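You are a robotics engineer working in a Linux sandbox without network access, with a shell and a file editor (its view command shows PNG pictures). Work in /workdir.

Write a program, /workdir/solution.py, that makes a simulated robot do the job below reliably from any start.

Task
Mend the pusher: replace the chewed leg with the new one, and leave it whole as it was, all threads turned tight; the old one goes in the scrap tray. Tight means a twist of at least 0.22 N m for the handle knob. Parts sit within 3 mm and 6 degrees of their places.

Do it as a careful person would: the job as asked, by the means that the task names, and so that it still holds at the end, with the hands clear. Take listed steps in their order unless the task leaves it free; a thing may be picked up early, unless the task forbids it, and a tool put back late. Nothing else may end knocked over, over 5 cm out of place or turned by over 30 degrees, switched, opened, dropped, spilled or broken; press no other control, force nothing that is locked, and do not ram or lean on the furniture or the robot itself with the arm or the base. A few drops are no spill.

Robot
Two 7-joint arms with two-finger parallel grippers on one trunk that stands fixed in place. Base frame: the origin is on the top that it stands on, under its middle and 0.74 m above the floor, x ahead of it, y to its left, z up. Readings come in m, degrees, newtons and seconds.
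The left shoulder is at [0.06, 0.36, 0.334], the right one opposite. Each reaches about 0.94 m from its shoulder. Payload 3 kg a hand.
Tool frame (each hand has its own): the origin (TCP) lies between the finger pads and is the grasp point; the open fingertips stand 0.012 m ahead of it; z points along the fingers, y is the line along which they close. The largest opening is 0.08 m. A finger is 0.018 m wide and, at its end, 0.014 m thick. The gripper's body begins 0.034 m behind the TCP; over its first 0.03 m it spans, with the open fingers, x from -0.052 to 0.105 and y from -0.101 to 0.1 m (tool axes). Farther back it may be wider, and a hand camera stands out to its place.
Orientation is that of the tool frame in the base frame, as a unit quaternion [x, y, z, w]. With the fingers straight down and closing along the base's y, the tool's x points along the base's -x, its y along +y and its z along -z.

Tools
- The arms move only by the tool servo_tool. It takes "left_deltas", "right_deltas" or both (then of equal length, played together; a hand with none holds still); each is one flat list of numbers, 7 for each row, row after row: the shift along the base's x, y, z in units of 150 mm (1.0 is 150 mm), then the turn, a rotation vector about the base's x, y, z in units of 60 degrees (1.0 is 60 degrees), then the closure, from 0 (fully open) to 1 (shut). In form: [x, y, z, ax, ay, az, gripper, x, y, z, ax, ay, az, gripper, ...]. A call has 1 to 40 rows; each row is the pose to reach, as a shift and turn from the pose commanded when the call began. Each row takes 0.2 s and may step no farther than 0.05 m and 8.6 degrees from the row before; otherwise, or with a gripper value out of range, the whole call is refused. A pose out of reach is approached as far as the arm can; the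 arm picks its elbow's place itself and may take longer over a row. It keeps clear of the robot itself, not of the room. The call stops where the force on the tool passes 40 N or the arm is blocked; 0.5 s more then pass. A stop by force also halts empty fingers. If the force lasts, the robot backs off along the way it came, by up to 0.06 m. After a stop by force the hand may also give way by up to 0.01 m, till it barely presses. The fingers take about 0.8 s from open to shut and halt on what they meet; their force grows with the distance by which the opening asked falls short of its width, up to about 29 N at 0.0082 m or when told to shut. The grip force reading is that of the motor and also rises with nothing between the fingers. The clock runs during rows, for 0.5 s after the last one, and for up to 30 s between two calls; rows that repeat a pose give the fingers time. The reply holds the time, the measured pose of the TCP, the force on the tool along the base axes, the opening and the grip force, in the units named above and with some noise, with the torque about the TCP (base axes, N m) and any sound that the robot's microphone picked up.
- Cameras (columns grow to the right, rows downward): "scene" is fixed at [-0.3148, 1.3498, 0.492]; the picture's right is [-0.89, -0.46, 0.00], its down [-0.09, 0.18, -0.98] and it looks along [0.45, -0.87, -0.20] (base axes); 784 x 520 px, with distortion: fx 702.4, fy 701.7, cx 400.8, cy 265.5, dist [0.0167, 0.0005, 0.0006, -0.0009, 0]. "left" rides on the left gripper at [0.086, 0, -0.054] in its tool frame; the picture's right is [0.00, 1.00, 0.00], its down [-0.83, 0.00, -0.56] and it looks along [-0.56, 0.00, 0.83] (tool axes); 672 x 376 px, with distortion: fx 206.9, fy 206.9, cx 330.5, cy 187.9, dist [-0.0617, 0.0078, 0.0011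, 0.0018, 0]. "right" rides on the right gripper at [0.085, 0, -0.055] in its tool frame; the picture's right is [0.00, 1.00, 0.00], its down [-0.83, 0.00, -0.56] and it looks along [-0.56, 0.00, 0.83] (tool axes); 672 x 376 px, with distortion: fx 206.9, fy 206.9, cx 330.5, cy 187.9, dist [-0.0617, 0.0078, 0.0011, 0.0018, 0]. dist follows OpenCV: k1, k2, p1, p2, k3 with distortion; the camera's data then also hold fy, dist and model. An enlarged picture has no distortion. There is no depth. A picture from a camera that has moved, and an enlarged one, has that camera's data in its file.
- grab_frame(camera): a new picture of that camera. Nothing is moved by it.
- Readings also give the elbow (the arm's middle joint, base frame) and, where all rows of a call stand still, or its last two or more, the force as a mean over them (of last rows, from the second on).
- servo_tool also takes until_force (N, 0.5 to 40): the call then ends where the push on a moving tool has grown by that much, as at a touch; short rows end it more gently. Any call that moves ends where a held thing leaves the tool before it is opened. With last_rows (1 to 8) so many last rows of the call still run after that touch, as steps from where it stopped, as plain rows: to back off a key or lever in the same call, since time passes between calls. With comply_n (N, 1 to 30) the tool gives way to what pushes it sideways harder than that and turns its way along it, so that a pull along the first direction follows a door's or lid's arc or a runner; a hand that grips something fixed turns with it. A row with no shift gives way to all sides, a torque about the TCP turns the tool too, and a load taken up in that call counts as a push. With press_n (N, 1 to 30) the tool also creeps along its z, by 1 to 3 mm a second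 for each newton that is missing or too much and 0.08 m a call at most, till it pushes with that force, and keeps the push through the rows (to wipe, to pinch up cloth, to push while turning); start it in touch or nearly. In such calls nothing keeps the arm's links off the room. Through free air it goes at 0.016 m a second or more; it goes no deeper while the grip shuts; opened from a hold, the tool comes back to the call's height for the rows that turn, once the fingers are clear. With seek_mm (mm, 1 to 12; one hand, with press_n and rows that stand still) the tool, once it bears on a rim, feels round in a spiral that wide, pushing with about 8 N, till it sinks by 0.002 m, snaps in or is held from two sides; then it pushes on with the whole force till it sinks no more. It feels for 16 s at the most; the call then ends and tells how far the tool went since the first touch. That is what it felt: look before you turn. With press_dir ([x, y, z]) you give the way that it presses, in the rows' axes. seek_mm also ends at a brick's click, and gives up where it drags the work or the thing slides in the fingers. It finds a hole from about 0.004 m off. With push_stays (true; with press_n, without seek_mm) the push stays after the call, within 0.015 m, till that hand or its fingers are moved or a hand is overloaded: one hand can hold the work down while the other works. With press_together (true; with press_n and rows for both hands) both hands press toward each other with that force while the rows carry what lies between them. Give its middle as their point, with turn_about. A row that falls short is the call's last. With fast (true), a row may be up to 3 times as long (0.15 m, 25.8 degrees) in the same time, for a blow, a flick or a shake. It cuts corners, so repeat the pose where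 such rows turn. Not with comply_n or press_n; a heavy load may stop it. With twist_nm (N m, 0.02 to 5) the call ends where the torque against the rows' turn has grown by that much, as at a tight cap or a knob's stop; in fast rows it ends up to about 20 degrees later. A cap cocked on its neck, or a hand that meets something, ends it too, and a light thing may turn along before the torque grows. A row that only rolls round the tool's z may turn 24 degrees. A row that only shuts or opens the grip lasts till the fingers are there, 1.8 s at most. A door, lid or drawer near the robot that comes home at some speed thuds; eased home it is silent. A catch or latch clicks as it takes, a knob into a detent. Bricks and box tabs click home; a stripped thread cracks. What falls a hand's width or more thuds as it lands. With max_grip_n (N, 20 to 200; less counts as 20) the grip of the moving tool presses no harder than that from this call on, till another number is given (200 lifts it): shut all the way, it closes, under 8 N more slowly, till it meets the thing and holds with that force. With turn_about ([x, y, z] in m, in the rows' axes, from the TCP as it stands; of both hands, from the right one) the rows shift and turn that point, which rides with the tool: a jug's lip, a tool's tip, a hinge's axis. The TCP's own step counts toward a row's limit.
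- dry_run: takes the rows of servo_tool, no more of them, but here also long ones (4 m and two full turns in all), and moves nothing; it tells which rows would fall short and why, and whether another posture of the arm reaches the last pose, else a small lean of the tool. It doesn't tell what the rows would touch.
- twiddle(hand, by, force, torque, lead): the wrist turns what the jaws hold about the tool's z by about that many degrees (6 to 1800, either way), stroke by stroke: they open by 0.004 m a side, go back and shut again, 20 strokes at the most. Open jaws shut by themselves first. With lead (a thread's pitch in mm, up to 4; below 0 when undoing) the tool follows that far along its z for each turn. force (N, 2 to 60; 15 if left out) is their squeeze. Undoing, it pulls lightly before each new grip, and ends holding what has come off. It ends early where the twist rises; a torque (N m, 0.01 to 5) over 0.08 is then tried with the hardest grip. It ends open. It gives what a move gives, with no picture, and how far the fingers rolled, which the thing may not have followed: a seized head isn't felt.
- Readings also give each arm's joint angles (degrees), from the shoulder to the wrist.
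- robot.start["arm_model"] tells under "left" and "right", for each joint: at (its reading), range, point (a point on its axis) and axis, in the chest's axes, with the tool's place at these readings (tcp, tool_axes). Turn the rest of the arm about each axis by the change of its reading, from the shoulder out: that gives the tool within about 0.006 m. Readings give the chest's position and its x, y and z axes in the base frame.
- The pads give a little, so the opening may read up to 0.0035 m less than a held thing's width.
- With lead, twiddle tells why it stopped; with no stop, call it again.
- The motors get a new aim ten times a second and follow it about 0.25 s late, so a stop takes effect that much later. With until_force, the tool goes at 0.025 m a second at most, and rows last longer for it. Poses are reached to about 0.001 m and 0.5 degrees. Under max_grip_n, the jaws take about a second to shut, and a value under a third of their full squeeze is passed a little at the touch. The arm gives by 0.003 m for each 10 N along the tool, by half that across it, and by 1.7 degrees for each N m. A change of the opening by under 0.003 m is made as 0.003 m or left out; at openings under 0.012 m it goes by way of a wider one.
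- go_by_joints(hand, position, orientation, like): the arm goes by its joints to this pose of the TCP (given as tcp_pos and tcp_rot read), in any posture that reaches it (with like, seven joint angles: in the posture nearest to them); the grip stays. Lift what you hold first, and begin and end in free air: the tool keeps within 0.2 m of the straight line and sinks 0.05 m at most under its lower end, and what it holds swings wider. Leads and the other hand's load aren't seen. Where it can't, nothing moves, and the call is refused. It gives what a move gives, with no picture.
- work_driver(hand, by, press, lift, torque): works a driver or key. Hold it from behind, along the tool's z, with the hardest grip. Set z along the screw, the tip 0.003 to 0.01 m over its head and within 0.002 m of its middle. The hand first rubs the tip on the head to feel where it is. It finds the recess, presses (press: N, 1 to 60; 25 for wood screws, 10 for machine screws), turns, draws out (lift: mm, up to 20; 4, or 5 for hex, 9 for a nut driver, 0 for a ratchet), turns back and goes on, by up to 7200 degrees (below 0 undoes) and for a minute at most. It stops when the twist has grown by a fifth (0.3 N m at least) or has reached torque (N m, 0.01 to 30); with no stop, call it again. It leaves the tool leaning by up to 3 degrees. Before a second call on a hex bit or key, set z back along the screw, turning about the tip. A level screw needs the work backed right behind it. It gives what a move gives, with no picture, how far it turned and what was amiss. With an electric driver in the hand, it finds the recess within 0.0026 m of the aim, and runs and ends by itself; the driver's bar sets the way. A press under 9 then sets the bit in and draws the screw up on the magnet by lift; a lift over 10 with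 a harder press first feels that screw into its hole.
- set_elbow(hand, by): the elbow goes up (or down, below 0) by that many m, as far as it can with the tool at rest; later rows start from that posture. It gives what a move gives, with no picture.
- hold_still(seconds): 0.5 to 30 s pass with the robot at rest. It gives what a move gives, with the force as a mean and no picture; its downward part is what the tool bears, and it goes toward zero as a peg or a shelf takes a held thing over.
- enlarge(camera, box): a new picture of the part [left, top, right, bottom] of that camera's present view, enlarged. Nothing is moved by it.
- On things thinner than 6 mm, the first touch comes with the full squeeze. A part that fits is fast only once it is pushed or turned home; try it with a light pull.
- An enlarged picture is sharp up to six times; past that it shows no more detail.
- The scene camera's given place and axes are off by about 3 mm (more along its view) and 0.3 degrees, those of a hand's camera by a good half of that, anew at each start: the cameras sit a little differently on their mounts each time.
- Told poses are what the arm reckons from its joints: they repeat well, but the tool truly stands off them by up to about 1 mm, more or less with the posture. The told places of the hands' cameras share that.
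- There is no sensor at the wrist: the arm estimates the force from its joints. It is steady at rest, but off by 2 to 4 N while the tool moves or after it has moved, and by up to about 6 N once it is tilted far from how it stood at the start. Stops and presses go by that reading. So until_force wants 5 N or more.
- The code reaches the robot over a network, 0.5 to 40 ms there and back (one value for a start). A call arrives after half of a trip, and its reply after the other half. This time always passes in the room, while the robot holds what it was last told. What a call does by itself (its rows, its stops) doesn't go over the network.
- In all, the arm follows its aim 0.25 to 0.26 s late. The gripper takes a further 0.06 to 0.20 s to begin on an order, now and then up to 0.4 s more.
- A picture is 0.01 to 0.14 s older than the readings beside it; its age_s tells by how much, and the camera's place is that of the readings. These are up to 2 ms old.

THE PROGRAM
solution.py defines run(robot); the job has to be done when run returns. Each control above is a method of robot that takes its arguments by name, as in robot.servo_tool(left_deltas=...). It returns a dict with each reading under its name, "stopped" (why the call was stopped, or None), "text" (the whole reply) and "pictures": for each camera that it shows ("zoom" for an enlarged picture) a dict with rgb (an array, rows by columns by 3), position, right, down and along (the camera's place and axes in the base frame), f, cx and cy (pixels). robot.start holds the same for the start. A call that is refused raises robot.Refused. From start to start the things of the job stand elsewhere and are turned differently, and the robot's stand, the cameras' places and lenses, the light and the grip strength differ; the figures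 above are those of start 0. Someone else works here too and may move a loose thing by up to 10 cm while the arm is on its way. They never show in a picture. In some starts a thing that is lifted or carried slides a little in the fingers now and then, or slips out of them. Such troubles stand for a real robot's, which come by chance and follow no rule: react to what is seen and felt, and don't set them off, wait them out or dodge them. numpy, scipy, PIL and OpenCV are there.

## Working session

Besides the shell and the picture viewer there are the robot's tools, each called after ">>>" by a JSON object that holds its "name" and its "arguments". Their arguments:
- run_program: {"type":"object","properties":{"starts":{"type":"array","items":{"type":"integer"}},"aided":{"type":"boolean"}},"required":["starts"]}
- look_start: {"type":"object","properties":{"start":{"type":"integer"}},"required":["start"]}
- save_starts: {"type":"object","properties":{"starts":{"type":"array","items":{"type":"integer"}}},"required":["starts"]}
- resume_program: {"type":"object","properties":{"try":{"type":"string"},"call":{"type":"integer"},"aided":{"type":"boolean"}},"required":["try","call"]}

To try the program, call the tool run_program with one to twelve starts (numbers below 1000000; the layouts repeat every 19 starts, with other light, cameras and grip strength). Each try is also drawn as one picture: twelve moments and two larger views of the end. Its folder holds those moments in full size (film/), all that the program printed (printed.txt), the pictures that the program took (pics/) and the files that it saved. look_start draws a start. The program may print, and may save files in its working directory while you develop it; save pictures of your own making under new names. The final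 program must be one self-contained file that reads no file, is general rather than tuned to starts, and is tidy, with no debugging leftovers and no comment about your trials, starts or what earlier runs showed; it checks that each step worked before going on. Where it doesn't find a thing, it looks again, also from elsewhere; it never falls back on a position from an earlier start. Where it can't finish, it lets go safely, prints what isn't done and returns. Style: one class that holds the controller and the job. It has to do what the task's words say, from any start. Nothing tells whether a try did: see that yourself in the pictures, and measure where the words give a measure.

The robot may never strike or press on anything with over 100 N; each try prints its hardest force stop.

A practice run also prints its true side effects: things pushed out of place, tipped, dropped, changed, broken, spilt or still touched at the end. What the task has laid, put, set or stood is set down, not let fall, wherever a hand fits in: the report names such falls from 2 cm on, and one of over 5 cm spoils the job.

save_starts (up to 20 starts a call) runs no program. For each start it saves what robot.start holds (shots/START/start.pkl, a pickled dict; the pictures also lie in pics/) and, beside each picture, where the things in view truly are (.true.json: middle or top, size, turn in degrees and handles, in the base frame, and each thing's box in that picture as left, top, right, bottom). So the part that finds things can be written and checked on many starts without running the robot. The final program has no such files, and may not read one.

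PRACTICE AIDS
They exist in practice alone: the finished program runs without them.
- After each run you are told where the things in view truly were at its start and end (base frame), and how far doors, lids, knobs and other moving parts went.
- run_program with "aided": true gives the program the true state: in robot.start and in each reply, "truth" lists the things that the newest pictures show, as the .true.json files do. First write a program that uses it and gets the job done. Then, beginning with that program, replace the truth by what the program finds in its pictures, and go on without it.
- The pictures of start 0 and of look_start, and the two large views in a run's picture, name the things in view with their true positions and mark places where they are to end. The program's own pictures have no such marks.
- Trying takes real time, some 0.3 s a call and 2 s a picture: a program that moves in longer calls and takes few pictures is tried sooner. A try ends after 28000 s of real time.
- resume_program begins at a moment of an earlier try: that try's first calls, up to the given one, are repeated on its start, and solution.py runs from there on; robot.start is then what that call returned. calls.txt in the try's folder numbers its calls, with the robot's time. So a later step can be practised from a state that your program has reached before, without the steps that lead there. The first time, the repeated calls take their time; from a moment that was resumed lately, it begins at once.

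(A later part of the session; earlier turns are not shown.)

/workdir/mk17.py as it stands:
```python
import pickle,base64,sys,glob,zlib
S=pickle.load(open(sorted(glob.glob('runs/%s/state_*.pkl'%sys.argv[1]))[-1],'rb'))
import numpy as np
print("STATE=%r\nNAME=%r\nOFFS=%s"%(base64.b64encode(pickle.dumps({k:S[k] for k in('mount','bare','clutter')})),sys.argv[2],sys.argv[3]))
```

View /workdir/tmp/s.png

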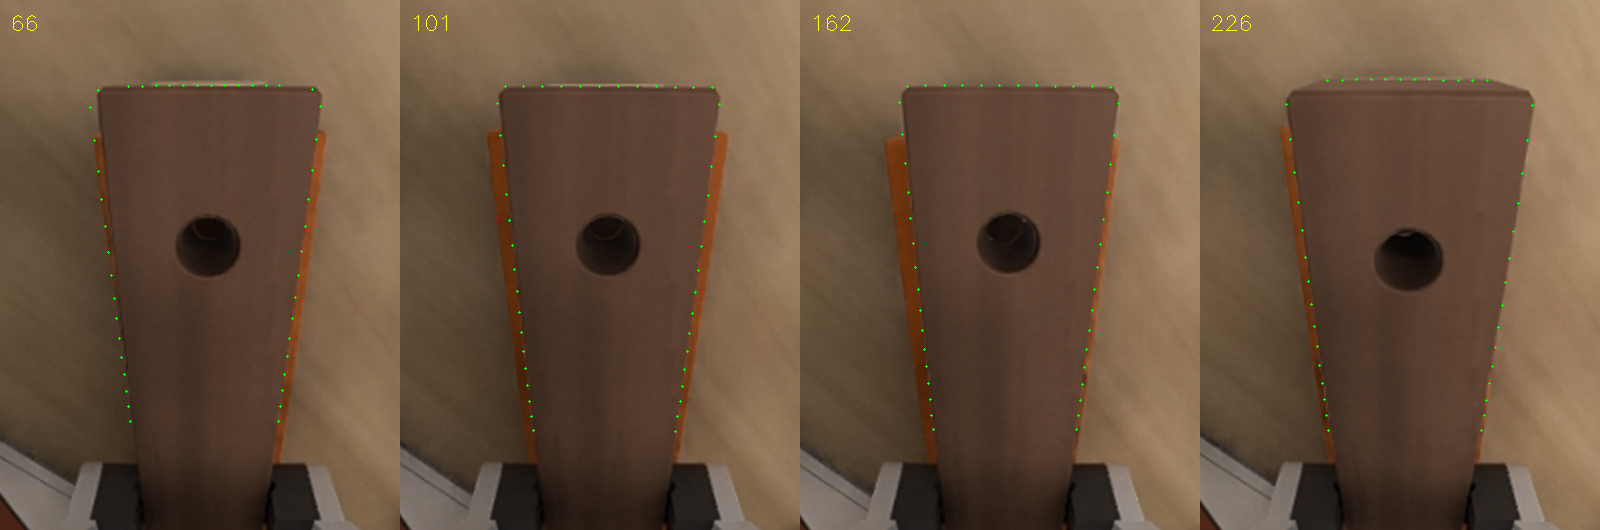

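```bash
cd /workdir && wc -l src/*.py && grep -n "    def \|^def \|^class " src/c_job.py
```

```text
  207 src/a_geom.py
  238 src/b_vision.py
 1331 src/c_job.py
   90 src/dev.py
 1866 total
48:def hand_points(opening):
54:def grip_on(name, yaw, along):
59:def grip_across(name, roll, along, depth=0.012):
68:def lookalikes(name, pose):
76:def upright(pose):
80:def levelled(tool):
84:def leaning(degrees):
89:def roll_of(up):
94:def righted(local):
101:def fallen_grips(name, pose):
123:def raised(pose, height):
127:def helix(pose, degrees, step, pitch):
133:def heights_under(heights, poses, points):
141:def widened(heights, margin):
146:def crowding(heights, poses, points):
155:def cheapest_path(first, last, cost):
157:    def paths(bows, count):
170:class PusherMender:
173:    def __init__(self, robot):
197:    def tool(self, hand):
202:    def reading(self, name):
205:    def pose(self, name):
212:    def put(self, name, holder, pose):
215:    def held(self):
218:    def root(self, name):
221:    def group(self, name):
224:    def model(self, name):
229:    def scene(self, without=()):
232:    def footprint(self, name, rest=np.eye(4)):
244:    def heights(self, without=(), robot=True):
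256:    def robot_cells(self, margin):
264:    def bearing(self, hand, xy):
267:    def wrist(self, hand, poses):
271:    def with_wrist(self, hand, x, y, z, wrist):
275:    def strain(self, hand, poses):
290:    def rows_along(self, path, start, goal, step):
301:    def straight(self, start, goal, step=0.04):
306:    def route(self, start, goal, load=None, grip=None):
317:        def lay_out(paths):
324:        def cost(paths):
346:    def deltas(self, poses, openings):
355:    def reachable(self, poses):
363:    def servo(self, poses, openings=None, **options):
388:    def move(self, goal, step=0.04, **options):
391:    def travel(self, goal):
398:    def set_jaws(self, opening):
401:    def use(self, hand):
407:    def park(self):
414:    def rise(self, height):
419:    def untwist(self):
434:    def look(self):
439:    def best_fit(self, views, name, guesses, slack, reaches):
445:    def variants(self, name, pose):
451:    def places(self, views, name, rest, radius, count):
460:    def seek(self, views, name, radius):
469:    def refit(self, name, views):
478:    def find(self, name, view, leeway=0.015):
487:    def shift(self, name, before, after):
492:    def locate(self, views, name, radius):
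503:        def merit(pose, support):
528:    def seated(self, name, pose):
538:    def take_stock(self, views):
545:    def hunt(self, name):
561:    def peek(self, name, goal):
574:    def views_round(self, pose):
585:    def overview(self):
594:    def survey(self):
616:    def map_table(self, views):
635:    def calibrate(self, hand):
652:    def scars(self, views, leg):
662:    def see_in_hand(self, name, view):
676:    def see_seated(self, name, view):
688:    def check_seated(self, name):
695:    def free_spots(self, name, rest=np.eye(4)):
714:    def choose(self, name, goals, costs, onto=None):
744:    def reluctance(self, hand):
748:    def well_held(self, name):
753:    def effort(self, hand, poses, heights):
756:    def errand(self, name, grip, goal):
766:    def pick(self, name, grip):
789:    def close_in(self, name, tool, height):
797:    def take(self, name, local):
801:    def check_gap(self, name):
805:    def lower(self, goal, force=7):
811:    def release(self, name, holder, pose):
817:    def set_down(self, name, goal, onto=None):
830:    def insert(self, name, goal):
861:    def seat_pose(self, name, seat, shift):
869:    def bring(self, name, aims, onto=None):
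883:    def relay_spots(self, name, rest=np.eye(4)):
891:    def unload(self, ends=None):
913:    def turned(self, name, poses, costs):
923:    def retrieve(self, name):
941:    def settled(self, name, crowd):
961:    def in_tray(self, name):
965:    def takes(self, name, heights):
972:    def take_fallen(self, name):
990:    def approach(self, options):
1010:    def ways_out(self, name, heights):
1023:    def touches(self, name):
1033:    def drag(self, name):
1053:    def hand_over(self, name):
1084:    def knob_plans(self, knob, soles, heights):
1091:    def over_knob(self, knob, turn):
1096:    def stud(self, knob):
1099:    def see_knob(self, knob, leeway):
1107:    def reach_knob(self, knob):
1130:    def stroke(self, knob, facing, sense):
1151:    def let_go(self, knob):
1156:    def firm_turn(self, knob, sense):
1176:    def unscrew(self, knob):
1188:    def tighten(self, knob):
1205:    def sites(self):
1216:    def make_room(self):
1225:    def put_back(self):
1230:    def take_off(self, name):
1237:    def scrap(self, name):
1238:        def aims():
1251:    def assemble(self, name):
1252:        def aims():
1271:    def attempt(self, task, step, *arguments):
1285:    def back_off(self):
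1296:    def recover(self):
1305:    def withdraw(self):
1314:    def mend(self):
1330:def run(robot):
```

```bash
cd /workdir && cat tmp/e17.py && cat tmp/e19.py && cat mk.sh build.sh
```

```text
import base64
class Exp(Dev):
    def setup(s,name):
        s.__dict__.update(pickle.loads(base64.b64decode(STATE))); s.hand='right'; s.aim={h:s.tool(h) for h in HANDS}; s.opening={'left':.08,'right':0}; s.parked={'left'}
        s.look(); T={t['name']:t for t in s.robot.truth}; t=T['pusher sole']
        s.holder={}; s.local={}
        s.put('sole',None,frame(*t['centre'][:2],0,t['yaw']))
        for n in ['good leg','new leg']+['riser']*(name=='handle'): s.holder[n]='sole'; s.local[n]=SEATS[n]
        s.take(name,np.linalg.inv(grip_on(name,0,GRIPS[name].offsets[0]))); s.lost=set()
    def info(s,name,tag,aim,before):
        e=offset(aim,s.tool(s.hand)); tq=np.array(s.reading('ft_torque'))@aim[:3,:3]; F=s.reading('contact_force')[2]
        s.see_in_hand(name,s.look()); d=offset(before,s.local[name]); T={t['name']:t for t in s.robot.truth}
        t=T[TN[name]]
        return '%s ez %.1f ep %.1f Ty %.2f Fz %.1f tilt %.1f (%s)'%(tag,e[2]*1000,np.degrees(e[4]),tq[1],F,np.degrees(d[4]),t['tilt']),np.degrees(d[4])
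    def mend(s):
        name=NAME; s.setup(name); style=GRIPS[name]
        seat=SEATS[name]@frame(yaw=180*(abs(wrap(heading(s.pose(name))-heading(s.pose('sole'))))>90))
        top=0.077-SEATS[name][2,3]
        for dx,dy,dyaw in OFFS:
            s.peek('sole',s.pose('sole')@seat)
            goal=upright(s.pose('sole'))@seat@frame(dx/1000,dy/1000,0,dyaw)@np.linalg.inv(s.local[name]); before=s.local[name]; s0=s.pose('sole')
            s.travel(raised(goal,style.entry+.004)); s.move(raised(goal,top+0.002),0.004)
            out=[]; s.move(raised(goal,top-0.003),0.001); out.append(s.info(name,'A',raised(goal,top-0.003),before)[0])
            s.servo(WIG(raised(goal,top-0.003))); s.move(raised(goal,top-0.007),0.001)
            a,t=s.info(name,'B',raised(goal,top-0.007),before); out.append(a)
            if abs(t)<0.7: out.append('low %.1f'%(1000*s.lower(goal)))
            print((dx,dy,dyaw),*out,sep=' | ')
            s.move(raised(goal,style.entry),0.008)
def WIG(p):
    k=np.arange(1,37); r=0.003*k/36
    return [p@frame(a*np.cos(i*2*np.pi/8),a*np.sin(i*2*np.pi/8),0.002*i/36,330*a*np.sin(i*2*np.pi/11)) for i,a in zip(k,r)]+[raised(p,-0.002)]*2
MENDER=Exp
def wig(p,v):
    i=np.arange(1,39)
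    if v==0:
        r=0.0035*np.minimum(i/28,1)
        return [p@frame(a*np.cos(k*2*np.pi/8),a*np.sin(k*2*np.pi/8),0,300*a*np.sin(k*2*np.pi/13)) for k,a in zip(i,r)]+[p]*2
    if v==1:
        r=0.0035*np.minimum(i/24,1)
        A=[p@frame(a*np.cos(k*2*np.pi/8),a*np.sin(k*2*np.pi/8)) for k,a in zip(i[:26],r)]
        return A+[p@frame(yaw=y) for y in (0,.7,1.4,1.8,1.2,.4,-.4,-1.2,-1.8,-1.4,-.7,0,0)]
class Exp3(Exp):
    def sink(s,goal):
        z=s.tool(s.hand)[2,3]-s.aim[s.hand][2,3]*0; z0=s.last
        s.servo([goal]); s.last=(s.tool(s.hand)-goal)[2,3]*1000
        return s.last
    def mend(s):
        name=NAME; s.setup(name); style=GRIPS[name]; s.last=0
        seat=SEATS[name]@frame(yaw=180*(abs(wrap(heading(s.pose(name))-heading(s.pose('sole'))))>90))
        top=0.077-SEATS[name][2,3]; rng=np.random.default_rng(1)
        for k in range(OFFS):
            v=k%2
            if v==0: dx,n,f=rng.normal(0,1.5,3).clip(-3,3)
            s.peek('sole',s.pose('sole')@seat); s.taken=s.local[name]; s0=s.pose('sole')
            goal=upright(s.pose('sole'))@seat@frame(dx/1000,(n+f)/2000,0,np.degrees((n-f)/196))@np.linalg.inv(s.local[name])
            s.travel(raised(goal,style.entry+.004)); s.move(raised(goal,top+0.005),0.004)
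            b=s.sink(raised(goal,top+0.002)); out=['v%d %.1f %.1f %.1f hand %.1f base %.1f'%(v,dx,n,f,np.degrees(s.local[name][2,0]),b)]; wigs=0; ok=True
            for d in (3.5,7,11):
                e=s.sink(raised(goal,top-d/1000))-b; out.append('%.1f'%e)
                if e>1.1:
                    if wigs: ok=False; break
                    wigs+=1; s.servo(wig(raised(goal,top-d/1000),v)); out.append('W %.1f'%((s.tool(s.hand)-raised(goal,top-d/1000))[2,3]*1000-b))
            s.look(); T={t['name']:t for t in s.robot.truth}; t=T[TN[name]]
            out.append('%s true tilt %s foot %.0f'%(ok,t['tilt'],1000*t['foot_top_z'][0]))
            print(*out,sep=' | ')
            s.move(raised(goal,style.entry),0.008)
MENDER=Exp3
./build.sh dev >/dev/null; sed -i 's/robot.start\["arm_model"\]\[h\]\["point"\]\[0\]\[:2\]/(0.06, 0.36 * SIDE[h])/' solution.py; (python mk17.py "$1" "$2" "$3"; cat tmp/e17.py $4) >> solution.py
#!/bin/bash
# build.sh [dev]: assemble solution.py
cd /workdir; cat src/a_geom.py src/b_vision.py src/c_job.py > solution.py
[ "$1" = dev ] && cat src/dev.py >> solution.py
python -c "import solution" && wc -l solution.py
```

```bash
cd /workdir && sed -n 1,560p src/c_job.py
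```

```text
KNOBS = ("first knob", "second knob")
BARS = ("riser", "handle")
LEGS = ("old leg", "new leg")
# How each thing is taken: the TCP's height over its foot and offsets along it, its width between
# the pads, the jaws' opening, and the height over its seat from which it is put in.
GRIPS = {
    "sole": SimpleNamespace(z=0.12, offsets=(0.0,), width=0.022, opening=0.05, entry=0.0),
    "handle": SimpleNamespace(z=0.066, offsets=(0.027,), width=0.022, opening=0.05, entry=0.03),
    "riser": SimpleNamespace(z=0.029, offsets=(0.034,), width=0.03, opening=0.05, entry=0.056),
    **dict.fromkeys(LEGS, SimpleNamespace(
        z=0.0435, offsets=(0.022, 0.045, 0.065, 0.085), width=0.013, opening=0.031, entry=0.035)),
    **dict.fromkeys(KNOBS, SimpleNamespace(
        z=0.026, offsets=(0.0,), width=0.033, opening=0.046, entry=0.02))}
# The turns about its length, in degrees, in which a bar can rest on the bare table.
RESTS = {"handle": (0, 94, 180), "riser": (0, 90),
         **dict.fromkeys(LEGS, (0, 90, 180, -39, -90, -124))}
TOPPLED = 60  # degrees of that turn from which it takes both hands to stand a bar up
WORKPLACE = ((-0.06, -0.55), (0.7, 0.5))  # corners of the part of the table that is searched

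# Leeway of a fit along and about a thing's own axes, in m and radians.
STANDING = (0.02, 0.02, 0.0007, 0.002, 0.002, 0.3)
IN_HAND = (0.004, 0.0007, 0.002, 0.005, 0.03, 0.005)
KNOB_IN_HAND = (0.003, 0.003, 0.001, 0.005, 0.005, 0.5)
SEATED = (0.002, 0.002, 0.004, 0.002, 0.02, 0.02)
KNOB_SEATED = (0.0005, 0.0005, 0.005, 0.002, 0.002, 0.5)
FALLEN = (0.01, 0.01, 0.01, 0.3, 0.3, 0.4)
MOUNT = (0.0015, 0.0015, 0.0015, 0.003, 0.003, 0.003)
SURE, LIKELY = 0.5, 0.33  # shares of a thing's edges that a picture has to bear out

PITCH = 0.00125
THREAD = 2150  # degrees from a knob's seat to the end of its thread
FREE = THREAD + 150  # and to where it has surely come off
SWING = 54  # degrees that the hand can turn each way before its body meets the handle
TURNING_HEIGHT = 0.0225  # of the TCP over a knob's foot: the pads cover its whole head
LEANS = (-35, 55)  # degrees that the hand can lean with its fingertips on the table
TIGHT = 0.45  # N m, with the margin that the coarse torque reading calls for

# Points on a hand's body, camera and wrist in its tool frame; and these with the fingertips.
BODY = np.array([(x, y, -0.034) for x in (-0.025, 0, 0.025) for y in np.linspace(-0.1, 0.1, 11)]
                + [(x, y, -0.045) for x in (-0.052, 0.06, 0.09) for y in (-0.018, 0.018)]
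                + [(0.105, y, -0.058) for y in (-0.018, 0.018)]
                + [(x, y, -0.1) for x in (-0.03, 0.03) for y in np.linspace(-0.1, 0.1, 7)]
                + [(*xy, z) for xy in circle(0, 0, 0.07, 8) for z in (-0.13, -0.19)])
UNDERSIDE = np.vstack([BODY, [(0, y, 0.012) for y in np.linspace(-0.036, 0.036, 7)]])


def hand_points(opening):
    """The underside of a hand whose fingers stand this far apart."""
    return np.vstack([BODY, [(x, side * (opening / 2 + y), z) for x in (-0.009, 0.009) for side in (-1, 1)
                             for y, z in ((0, 0.012), (0.014, 0.012), (0.017, -0.01), (0.028, -0.03))]])


def grip_on(name, yaw, along):
    """The tool's pose in the frame of a thing that it takes."""
    return frame(yaw=yaw) @ frame(x=along, z=GRIPS[name].z) @ DOWN


def grip_across(name, roll, along, depth=0.012):
    """A frame for taking a bar from so many degrees round from its top, and its width there."""
    spots = spots_on(SHAPES[name])
    _, ys, zs = carry(rolled(roll), spots[abs(spots[:, 0] - along) < 0.011]).T
    z = max(zs.max() - depth, zs.min() + min(0.016, np.ptp(zs) / 2 + 0.004))
    ys = ys[zs > z - 0.013]
    return rolled(-roll) @ frame(along, (ys.min() + ys.max()) / 2, z), np.ptp(ys)


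def lookalikes(name, pose):
    """All poses in which a part looks as it does in this one."""
    turns = [frame(), frame(yaw=180)] if name in BARS else [frame()]
    if name == "riser":
        turns += [turn @ frame(z=0.026) @ rolled(180) for turn in turns]
    return [pose @ turn for turn in turns]


def upright(pose):
    return frame(*pose[:2, 3], 0, heading(pose))


def levelled(tool):
    return frame(*tool[:3, 3], heading(tool)) @ DOWN


def leaning(degrees):
    """A tool with its fingers down that leans about its closing line, camera up."""
    return DOWN @ nudge([0, 0, 0, 0, np.radians(degrees), 0])


def roll_of(up):
    """By how many degrees a direction in a bar's frame lies round its length from its top."""
    return np.degrees(np.arctan2(up[1], up[2]))


def righted(local):
    """The cost and pose of a held knob at the hand's best lean: upright, or else on its side."""
    poses = [leaning(lean) @ local for lean in np.linspace(*LEANS, 19)]
    costs = np.interp([tilt(pose) for pose in poses], (0, 20, 30, 90, 105, 180), (0, 3, 13, 8, 12, 14))
    return costs.min(), poses[costs.argmin()]


def fallen_grips(name, pose):
    """Tool poses for taking a part as it lies, each with the width there and a cost."""
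    if name in KNOBS:
        head, top = carry(pose, np.array([0, 0, 0.018])), pose[:3, 2]
        for yaw, lean in product(azimuth(top) + np.arange(0, 360, 30), np.linspace(*LEANS, 7)):
            tool = frame(*head, yaw) @ leaning(lean)
            if abs(top @ tool[:3, 1]) < 0.3:
                yield tool, GRIPS[name].width, righted(np.linalg.inv(tool) @ pose)[0] + 0.01 * abs(lean)
        return
    roll = roll_of(pose[2])
    for along, depth, camera in product((0, 0.02, -0.02, 0.075, -0.075, 0.09, -0.09),
                                        (0.018, 0.009, 0), (1, -1)):
        place, width = grip_across(name, roll, along, depth)
        grip = place @ frame(yaw=90 - 90 * camera) @ DOWN
        if width < 0.062 and not within(SHAPES[name], carry(grip, BODY), 0.008).any():
            # A bar that has to change hands is taken by an end, with the camera outward.
            cost = 30 * abs(along * camera - 0.02)
            if abs(roll) > TOPPLED:
                cost = (6 + cost) * (along * camera < 0.08)
            yield pose @ grip, width, cost + np.interp(depth, (0, 0.009, 0.018), (1.5, 0.4, 0))


def raised(pose, height):
    return frame(z=height) @ pose


def helix(pose, degrees, step, pitch):
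    """Poses that turn a downward tool counterclockwise from above, rising by pitch each turn."""
    turns = np.linspace(0, degrees, int(np.ceil(abs(degrees) / step)) + 1)[1:]
    return [pose @ frame(z=-pitch * turn / 360, yaw=-turn) for turn in turns]


def heights_under(heights, poses, points):
    """By how much a height map stands above the points, at each of the poses."""
    world = points @ np.swapaxes(poses[:, :3, :3], 1, 2) + poses[:, None, :3, 3]
    i = np.clip(np.round((world[..., 0] - MAP_X[0]) / CELL), 0, len(MAP_X) - 1).astype(int)
    j = np.clip(np.round((world[..., 1] - MAP_Y[0]) / CELL), 0, len(MAP_Y) - 1).astype(int)
    return heights[i, j] - world[..., 2]


def widened(heights, margin):
    size = 2 * round(margin / CELL) + 1
    return cv2.dilate(heights, cv2.getStructuringElement(cv2.MORPH_ELLIPSE, (size, size)))


def crowding(heights, poses, points):
    """A cost for each pose: 10 or more where the points would touch, less where they come near."""
    cost = np.zeros(len(poses))
    for margin, weight in ((0.005, 10), (0.015, 1.5), (0.03, 0.3)):
        hits = heights_under(widened(heights, margin), poses, points) > 0.003
        cost += weight * (hits.any(axis=1) + 3 * hits.mean(axis=1))
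    return cost


def cheapest_path(first, last, cost):
    """Close-set (x, y, angle) from first to last, bowed so that cost(paths) comes out least."""
    def paths(bows, count):
        share = np.linspace(0, 1, count)[:, None]
        return first + share * (last - first) + np.sin(np.pi * share * (1, 2, 3)) @ bows

    noise = np.random.default_rng(0).standard_normal((7, 150, 3, 3))
    elite, spread = np.zeros((1, 3, 3)), np.outer((1, 0.5, 0.3), (0.13, 0.13, 40))
    for draw in noise * np.linspace(0.2, 1.4, 150)[:, None, None]:
        trials = np.concatenate([elite, elite.mean(axis=0) + spread * draw])
        elite = trials[np.argsort(cost(paths(trials, 40)))[:12]]
        spread = 0.3 * spread + elite.std(axis=0)
    return paths(elite[0], 120)


class PusherMender:
    """Takes the pusher apart, swaps its leg and puts it together again, one hand at a time."""

    def __init__(self, robot):
        self.robot = robot
        self.state = robot.start
        self.base = {h: np.array(robot.start["arm_model"][h]["point"][0][:2]) for h in HANDS}
        self.aim = {hand: self.tool(hand) for hand in HANDS}
        self.opening = dict.fromkeys(HANDS, 0.08)
        self.mount = dict.fromkeys(HANDS, np.eye(4))
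        self.parked = set()
        self.hand = "left"
        # Each known thing rests on a holder (None for the table, a hand, or the sole) at a pose.
        self.holder, self.local = {}, {}
        self.taken = np.eye(4)  # the load's pose in the tool frame when the fingers closed
        self.width = 0.0  # and their gap
        self.unwound = dict.fromkeys(KNOBS, 0.0)  # degrees from the seat
        self.axis = np.zeros(2)  # where the hand turns a knob
        self.home = None  # the pusher's own place
        self.lost = set()  # things that may not be where, or stand as, they are thought to
        self.setbacks = []  # the hands that met them, in the present step
        self.chance = np.random.default_rng(0)
        self.bare = np.zeros(GRID.shape[:2], bool)
        self.clutter = np.zeros(GRID.shape[:2], np.float32)

    # ---- What is where

    def tool(self, hand):
        pose = frame(*self.state[hand + "_tcp_pos"])
        pose[:3, :3] = Rotation.from_quat(self.state[hand + "_tcp_rot"]).as_matrix()
        return pose

    def reading(self, name):
        return self.state[f"{self.hand}_{name}"]

    def pose(self, name):
        if name is None:
            return np.eye(4)
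        if name in HANDS:
            return self.tool(name)
        return self.pose(self.holder[name]) @ self.local[name]

    def put(self, name, holder, pose):
        self.holder[name], self.local[name] = holder, np.linalg.inv(self.pose(holder)) @ pose

    def held(self):
        return next((name for name in self.holder if self.holder[name] == self.hand), None)

    def root(self, name):
        return "sole" if self.holder[name] == "sole" else name

    def group(self, name):
        return [name] + [part for part in self.holder if self.holder[part] == name]

    def model(self, name):
        """A thing and what rides on it, as (shape, pose) in its own frame."""
        return [(SHAPES[part], np.eye(4) if part == name else self.local[part])
                for part in self.group(name)]

    def scene(self, without=()):
        return [(SHAPES[name], self.pose(name)) for name in self.holder if name not in without]

    def footprint(self, name, rest=np.eye(4)):
        """Points all over the underside of a thing that has this pose."""
        boxes = [carry(rest @ pose, piece.corners) for shape, pose in self.model(name) for piece in shape]
        bottom, points = min(corners[:, 2].min() for corners in boxes), []
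        for corners in boxes:
            xs, ys = (np.linspace(a, b, int((b - a) / 0.016) + 2)
                      for a, b in zip(corners.min(axis=0)[:2], corners.max(axis=0)))
            points += [(x, y, bottom) for x in xs for y in ys]
        points = np.array(points)
        outermost = points[np.argsort(-np.linalg.norm((points - points.mean(axis=0)) * (0.1, 1, 0), axis=1))]
        return outermost[np.unique(np.round(outermost / 0.012), axis=0, return_index=True)[1]]

    def heights(self, without=(), robot=True):
        """A height map of all that stands on the table."""
        heights = self.clutter.copy()
        for shape, pose in self.scene([*without, *(self.group(self.held()) if self.held() else ())]):
            for piece in shape:
                corners = carry(pose, piece.corners)
                cells = np.round((corners[:, 1::-1] - (MAP_Y[0], MAP_X[0])) / CELL).astype(np.int32)
                layer = cv2.fillConvexPoly(np.zeros_like(heights), cv2.convexHull(cells), corners[:, 2].max())
                # The thin studs are widened, lest they pass between the points that stand for a hand.
                heights = np.maximum(heights, widened(layer, 0.008 * (piece.colour == GREY)))
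        return np.where(robot & self.robot_cells(0), np.float32(0.6), heights)

    def robot_cells(self, margin):
        """The map's cells under the arms' feet and the post between them."""
        discs = [(self.base[hand], 0.095) for hand in HANDS] + [((0, 0), 0.055)]
        return np.any([np.linalg.norm(GRID[..., :2] - centre, axis=-1) < radius + margin
                       for centre, radius in discs], axis=0)

    # ---- Moving

    def bearing(self, hand, xy):
        return azimuth(self.base[hand] - xy)

    def wrist(self, hand, poses):
        """The last joint's angle at tool poses with the fingers down."""
        return wrap(SIDE[hand] * (heading(poses) - self.bearing(hand, poses[..., :2, 3])), -225)

    def with_wrist(self, hand, x, y, z, wrist):
        bearing = self.bearing(hand, np.stack([x, y], axis=-1))
        return frame(x, y, z, bearing + SIDE[hand] * wrist) @ DOWN

    def strain(self, hand, poses):
        """A cost for each tool pose: 10 or more where the arm is at or past its limits."""
        wrists = poses[:, :2, 3] - 0.2 * poses[:, :2, 2]
        reach, other, post = (np.linalg.norm(wrists - centre, axis=1)
                              for centre in (self.base[hand], self.base[OTHER[hand]], 0))
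        outward = ((wrists - self.base[hand]) * poses[:, :2, 2]).sum(axis=1) / reach
        return (np.interp(reach, (0, 0.265, 0.28, 0.3, 0.34, 0.38, 0.42, 0.68, 0.75, 0.79, 1.2),
                          (99, 30, 9, 4, 2.5, 0.8, 0, 0.3, 2, 30, 99))
                + np.interp(other, (0, 0.17, 0.21, 0.25, 0.3), (99, 30, 4, 1, 0))
                + np.interp(post, (0, 0.1, 0.125, 0.17, 0.22), (99, 30, 3, 0.7, 0))
                + np.interp(outward, (0.05, 0.25, 0.5), (0, 4, 20))
                + np.interp(poses[:, 0, 3], (-0.3, 0, 0.07), (99, 10, 0))
                + np.interp(self.wrist(hand, poses), (-208, -198, -175, 75, 105, 117),
                            (30, 1.5, 0, 0, 1.5, 30)))

    def rows_along(self, path, start, goal, step):
        """Poses along a path, a servo row apart, whose lean goes over from start's to goal's."""
        moves = np.diff(path, axis=0)
        cost = np.maximum(np.linalg.norm(moves[:, :3], axis=1) / step, abs(moves[:, 3]) / 7.8)
        leans = [offset(levelled(end), end) for end in (start, goal)]
        cost = np.r_[0, np.cumsum(cost + 1e-6)]
        count = int(np.ceil(cost[-1] + np.degrees(np.linalg.norm(leans[1] - leans[0])) / 3))
        return [frame(*(np.interp(share * cost[-1], cost, axis) for axis in path.T)) @ DOWN
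                @ nudge(leans[0] + share * (leans[1] - leans[0]))
                for share in np.arange(1, count + 1) / count]

    def straight(self, start, goal, step=0.04):
        turn = wrap(heading(goal) - heading(start))
        path = np.array([[*start[:3, 3], heading(start)], [*goal[:3, 3], heading(start) + turn]])
        return self.rows_along(path, start, goal, step)

    def route(self, start, goal, load=None, grip=None):
        """Poses from start to goal, round or over what is in the way; a load is carried low."""
        hand, points, floor = self.hand, UNDERSIDE, min(0.16, max(start[2, 3], goal[2, 3]))
        if load:
            points = np.vstack([points, carry(DOWN, self.footprint(load, DOWN @ np.linalg.inv(grip)))])
        points = np.unique(np.vstack([carry(np.linalg.inv(levelled(end)) @ end, points).round(3)
                                      for end in (start, goal)]), axis=0)
        floor = points[:, 2].max() if load else floor
        heights = self.heights(self.group(load) if load else (), robot=False)
        wide, robot = widened(heights, 0.02), np.float32(self.robot_cells(0.01))

        def lay_out(paths):
            poses = self.with_wrist(hand, *paths[..., :2].reshape(-1, 2).T, 0, paths[..., 2].ravel())
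            yaw = np.unwrap(heading(poses).reshape(paths.shape[:-1]), period=360)
            steps = np.hypot(np.linalg.norm(np.diff(paths[..., :2], axis=-2), axis=-1),
                             0.002 * np.diff(yaw))
            return poses, yaw, steps

        def cost(paths):
            poses, yaw, steps = lay_out(paths)
            climb = np.maximum(heights_under(wide, poses, points).max(axis=1) - floor, 0)
            bumps = (heights_under(robot, poses, points) > 0.5).sum(axis=1)
            rate = 1 + self.strain(hand, poses) + (40 if load else 5) * climb + 4 * bumps
            rate = rate.reshape(yaw.shape)
            return ((rate[:, 1:] + rate[:, :-1]) * steps).sum(axis=1) + 99 * (
                abs(paths[..., 2] + 45).max(axis=1) > 170)

        path = cheapest_path(*(np.r_[end[:2, 3], self.wrist(hand, end)] for end in (start, goal)), cost)
        poses, yaw, steps = lay_out(path)
        way = np.r_[0, np.cumsum(steps)]
        need = np.where(np.minimum(way, way[-1] - way) < 0.03,
                        *(heights_under(level, poses, points).max(axis=1) + margin
                          for level, margin in ((widened(heights, 0.005), 0.008), (wide, 0.016))))
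        need = np.maximum(need, floor)
        need[[0, -1]] = np.maximum(need[[0, -1]], (start[2, 3], goal[2, 3]))
        z = (need - (1.2 if load else 0.6) * abs(way[:, None] - way)).max(axis=1)
        path = np.vstack([[*start[:3, 3], yaw[0]], np.column_stack([path[:, :2], z, yaw]),
                          [*goal[:3, 3], yaw[-1]]])
        return self.rows_along(path, start, goal, 0.03 if load else 0.045)

    def deltas(self, poses, openings):
        aim, rows, turn = self.aim[self.hand], [], np.zeros(3)
        for pose, opening in zip(poses, openings):
            short = Rotation.from_matrix(pose[:3, :3] @ aim[:3, :3].T).as_rotvec(degrees=True)
            long = short * (1 - 360 / max(np.linalg.norm(short), 1e-9))
            turn = min((short, long), key=lambda way: np.linalg.norm(way - turn) - 1e-3 * (way is short))
            rows += [*(pose[:3, 3] - aim[:3, 3]) / 0.15, *turn / 60, 1 - opening / 0.08]
        return {self.hand + "_deltas": [float(value) for value in rows]}

    def reachable(self, poses):
        poses = poses[::-int(np.ceil(len(poses) / 40))][::-1]
        try:
            reply = self.robot.dry_run(**self.deltas(poses, [0.05] * len(poses)))
        except self.robot.Refused:
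            return False
        return "fall short" not in reply["text"]

    def servo(self, poses, openings=None, **options):
        """Run the working hand through poses. True if a stop asked for in options ended that."""
        hand, load = self.hand, self.held()
        openings = openings or [self.opening[hand]] * len(poses)
        self.parked.discard(hand)
        for first in range(0, len(poses), 40):
            rows = slice(first, first + 40)
            self.state = self.robot.servo_tool(**self.deltas(poses[rows], openings[rows]), **options)
            self.opening[hand] = openings[rows][-1]
            aim, tool = poses[rows][-1], self.tool(hand)
            error = offset(aim, tool)
            astray = max(np.linalg.norm(error[:3]) / 0.004, np.linalg.norm(error[3:]) / 0.05)
            known = not (astray > 1 or self.state["stopped"] or "press_n" in options)
            self.aim[hand] = aim @ nudge(0.25 * error) if known else tool
            if load and (self.reading("finger_gap") < self.width - 0.0055
                         or "left the tool" in (self.state["stopped"] or "")):
                self.put(load, None, upright(self.pose(load)))
                self.lost.add(load)
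                raise RuntimeError(f"the {load} slipped out of the fingers")
            if options and self.state["stopped"]:
                return True
            if not options and (astray > 2 or self.state["stopped"]):
                raise RuntimeError(f"the {hand} hand was stopped: {self.state['stopped']}")
        return False

    def move(self, goal, step=0.04, **options):
        return self.servo(self.straight(self.aim[self.hand], goal, step), **options)

    def travel(self, goal):
        load = self.held()
        poses = self.route(self.aim[self.hand], goal, load, load and np.linalg.inv(self.local[load]))
        if not self.reachable(poses):
            raise RuntimeError(f"the {self.hand} hand has no way to {goal[:3, 3].round(2)}")
        self.servo(poses)

    def set_jaws(self, opening):
        self.servo([self.aim[self.hand]], [opening])

    def use(self, hand):
        """Make this the working hand, with the other one out of its way."""
        self.hand = OTHER[hand]
        self.park()
        self.hand = hand

    def park(self):
        if self.hand not in self.parked:
            x, y = self.base[self.hand] + (0.22, SIDE[self.hand] * 0.43)
            self.rise(0.2)
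            self.travel(self.with_wrist(self.hand, x, y, 0.4, -45))
            self.parked.add(self.hand)

    def rise(self, height):
        aim = self.aim[self.hand]
        if aim[2, 3] < height:
            self.move(raised(aim, height - aim[2, 3]))

    def untwist(self):
        """With the tool at rest in free air, bring a strayed elbow or wrist back into line."""
        hand, aim, joints = self.hand, self.aim[self.hand], self.reading("joint angles")
        if abs(joints[2]) > 25 or abs(joints[4]) > 100:
            like = [-SIDE[hand] * wrap(self.bearing(hand, aim[:2, 3]) + 180),
                    joints[1] * np.cos(np.radians(joints[2])), 0, joints[3], 0,
                    joints[5] * np.cos(np.radians(joints[4])), self.wrist(hand, aim)]
            with suppress(self.robot.Refused):
                self.state = self.robot.go_by_joints(
                    hand=hand, position=aim[:3, 3].tolist(), like=[float(angle) for angle in like],
                    orientation=Rotation.from_matrix(aim[:3, :3]).as_quat().tolist())
                self.aim[hand] = self.tool(hand)

    # ---- Looking

    def look(self):
        picture = self.robot.grab_frame(camera=self.hand)["pictures"][self.hand]
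        return make_view(picture, self.tool(self.hand), self.reading("finger_gap"),
                         self.mount[self.hand])

    def best_fit(self, views, name, guesses, slack, reaches):
        """Fit a thing from each guess; gives the best pose and how well it is borne out."""
        scene, others = self.model(name), self.scene(self.group(name))
        return max((fit(views, scene, others, guess, slack, reaches)[:2] for guess in guesses),
                   key=lambda result: result[1])

    def variants(self, name, pose):
        """The turns of a pose that only a close fit can tell apart."""
        if name in KNOBS:
            return [pose @ frame(yaw=yaw) for yaw in (0, 24, -24)]
        return [pose, pose @ frame(yaw=180)] if name in LEGS else [pose]

    def places(self, views, name, rest, radius, count):
        """Where a thing that rests on the table like this may be, this far round where it was."""
        last = self.pose(name)
        others = self.scene(self.group(name))
        low, high = (np.clip(last[:2, 3].clip(*WORKPLACE) + side, *WORKPLACE) for side in (-radius, radius))
        yaws = heading(last) + (np.arange(-36, 36, 18) if name in KNOBS else np.arange(-90, 90, 5))
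        return search([masked(view, others, 1) for view in views],
                      [(shape, rest @ seat) for shape, seat in self.model(name)], low, high, yaws, count)

    def seek(self, views, name, radius):
        """Search the views for a thing that stands on the table."""
        guesses = [guess for place in self.places(views, name, frame(), radius, 3)
                   for guess in self.variants(name, place)]
        pose, support = self.best_fit(views, name, guesses, STANDING, (9, 5, 3, 2))
        if support > LIKELY:
            self.put(name, None, pose)
        return support > LIKELY

    def refit(self, name, views):
        """Follow a standing thing that may have shifted a little; False if it is not seen there."""
        last = upright(self.pose(name))
        pose, support = self.best_fit(views, name, self.variants(name, last), STANDING, (8, 4, 2, 2))
        seen = support > np.interp(self.shift(name, last, pose), (0.004, 0.012), (LIKELY, SURE))
        if seen:
            self.put(name, None, pose)
        return seen

    def find(self, name, view, leeway=0.015):
        """Bring a standing thing's pose up to date; it is a setback if the thing has moved far."""
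        last = upright(self.pose(name))
        if not self.refit(name, [view]) and not self.seek([view], name, 0.12):
            self.lost.add(name)
            raise RuntimeError(f"the {name} is out of sight")
        if self.shift(name, last, self.pose(name)) > leeway:
            raise RuntimeError(f"the {name} is not where it was")

    def shift(self, name, before, after):
        """How far a thing's farthest moved point has gone between two standing poses."""
        step = offset(before, after)
        return np.linalg.norm(step[:2]) + (0 if name in KNOBS else 0.1 * abs(step[5]))

    def locate(self, views, name, radius):
        """Search the views for a part that may lie anyhow, this far round where it was."""
        last, others, shape = self.pose(name), self.scene([name]), SHAPES[name]
        spots = spots_on(shape)
        middle = spots[:, 2].max() / 2
        ground = widened(self.heights([name], robot=False), 0.005)
        room = np.float32(self.bare & ~self.robot_cells(0))
        ceiling = room * (widened(ground, 0.03) + (0.04 if name in KNOBS else 0.09))
        ceiling *= np.linalg.norm(GRID[..., :2] - last[:2, 3], axis=-1) < radius
        seat = self.pose("sole") @ SEATS[name] @ frame(z=0.008 * (name in KNOBS))

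        def merit(pose, support):
            """A fit's support, less for floating, sinking in or lying among other things."""
            if self.seated(name, pose):
                return support + 0.1
            points = carry(pose, spots)
            hover = -heights_under(ground, pose[None], spots).max()
            overlap = sum(within(other, carry(np.linalg.inv(at), points), -0.003).mean()
                          for other, at in others)
            among = (heights_under(room, upright(pose)[None], spots * (1, 0, 0)) == 0).mean()
            return support - 50 * max(hover - 0.002, -0.002 - points[:, 2].min(), 0) - overlap - among

        fits = [self.best_fit(views, name, self.variants(name, guess)[:3 if name in KNOBS else 1],
                              FALLEN, (7, 4, 3, 2))
                for guess in [seat] + search_fallen(views, shape, others, ceiling)]
        for rest in [grounded(shape, rolled(roll) @ frame(z=-middle)) for roll in RESTS.get(name, ())]:
            for place in self.places(views, name, rest, radius, 2):
                for guess in self.variants(name, place):
                    pose, support, _ = fit(views, [(shape, rest)], others, guess, STANDING, (9, 5, 3, 2))
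                    fits.append((pose @ rest, support + 0.1))
        pose, support = max(fits, key=lambda result: merit(*result))
        if merit(pose, support) < 0.45:
            return False
        self.put(name, None, max(lookalikes(name, pose), key=lambda alike: np.vdot(alike, last)))
        return True

    def seated(self, name, pose):
        """Whether a part at this pose sits on its seat; a knob may be anywhere on its thread."""
        seat = self.pose("sole") @ SEATS[name]
        step = min((offset(seat, alike) for alike in lookalikes(name, pose)), key=np.linalg.norm)
        if name in KNOBS:
            askew = tilt(pose) > 12 or not -0.003 < step[2] < 0.012
        else:
            askew = np.linalg.norm(step[3:]) > 0.06 or abs(step[2]) > 0.003
        return not askew and np.linalg.norm(step[:2]) < 0.004

    def take_stock(self, views):
        """Follow the standing things near these views, in case they have been pushed."""
        middle = np.mean([view.camera[:2, 3] for view in views], axis=0)
        for name in [name for name in SHAPES if self.holder[name] is None and name not in self.lost]:
            if np.linalg.norm(self.pose(name)[:2, 3] - middle) < 0.27 and not self.refit(name, views):
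                self.seek(views, name, 0.07)

    def hunt(self, name):
        """Look for a lost thing from near where it was, or failing that over the whole workplace."""
        look_for = self.seek if name in ("sole", "tray") else self.locate
        for _ in range(3):
            spot = upright(self.pose(name))
            self.use(min(HANDS, key=lambda hand: self.reluctance(hand) + self.strain(
                hand, self.with_wrist(hand, *spot[:3, 3], -45)[None])[0]))
            views = self.views_round(spot)
            self.take_stock(views)
            if not look_for(views, name, 0.2):
                if not look_for(self.overview(), name, 1.0):
                    break
            elif np.linalg.norm((self.pose(name) - spot)[:2, 3]) < 0.1:
                return
        raise RuntimeError(f"the {name} is nowhere to be seen")
```

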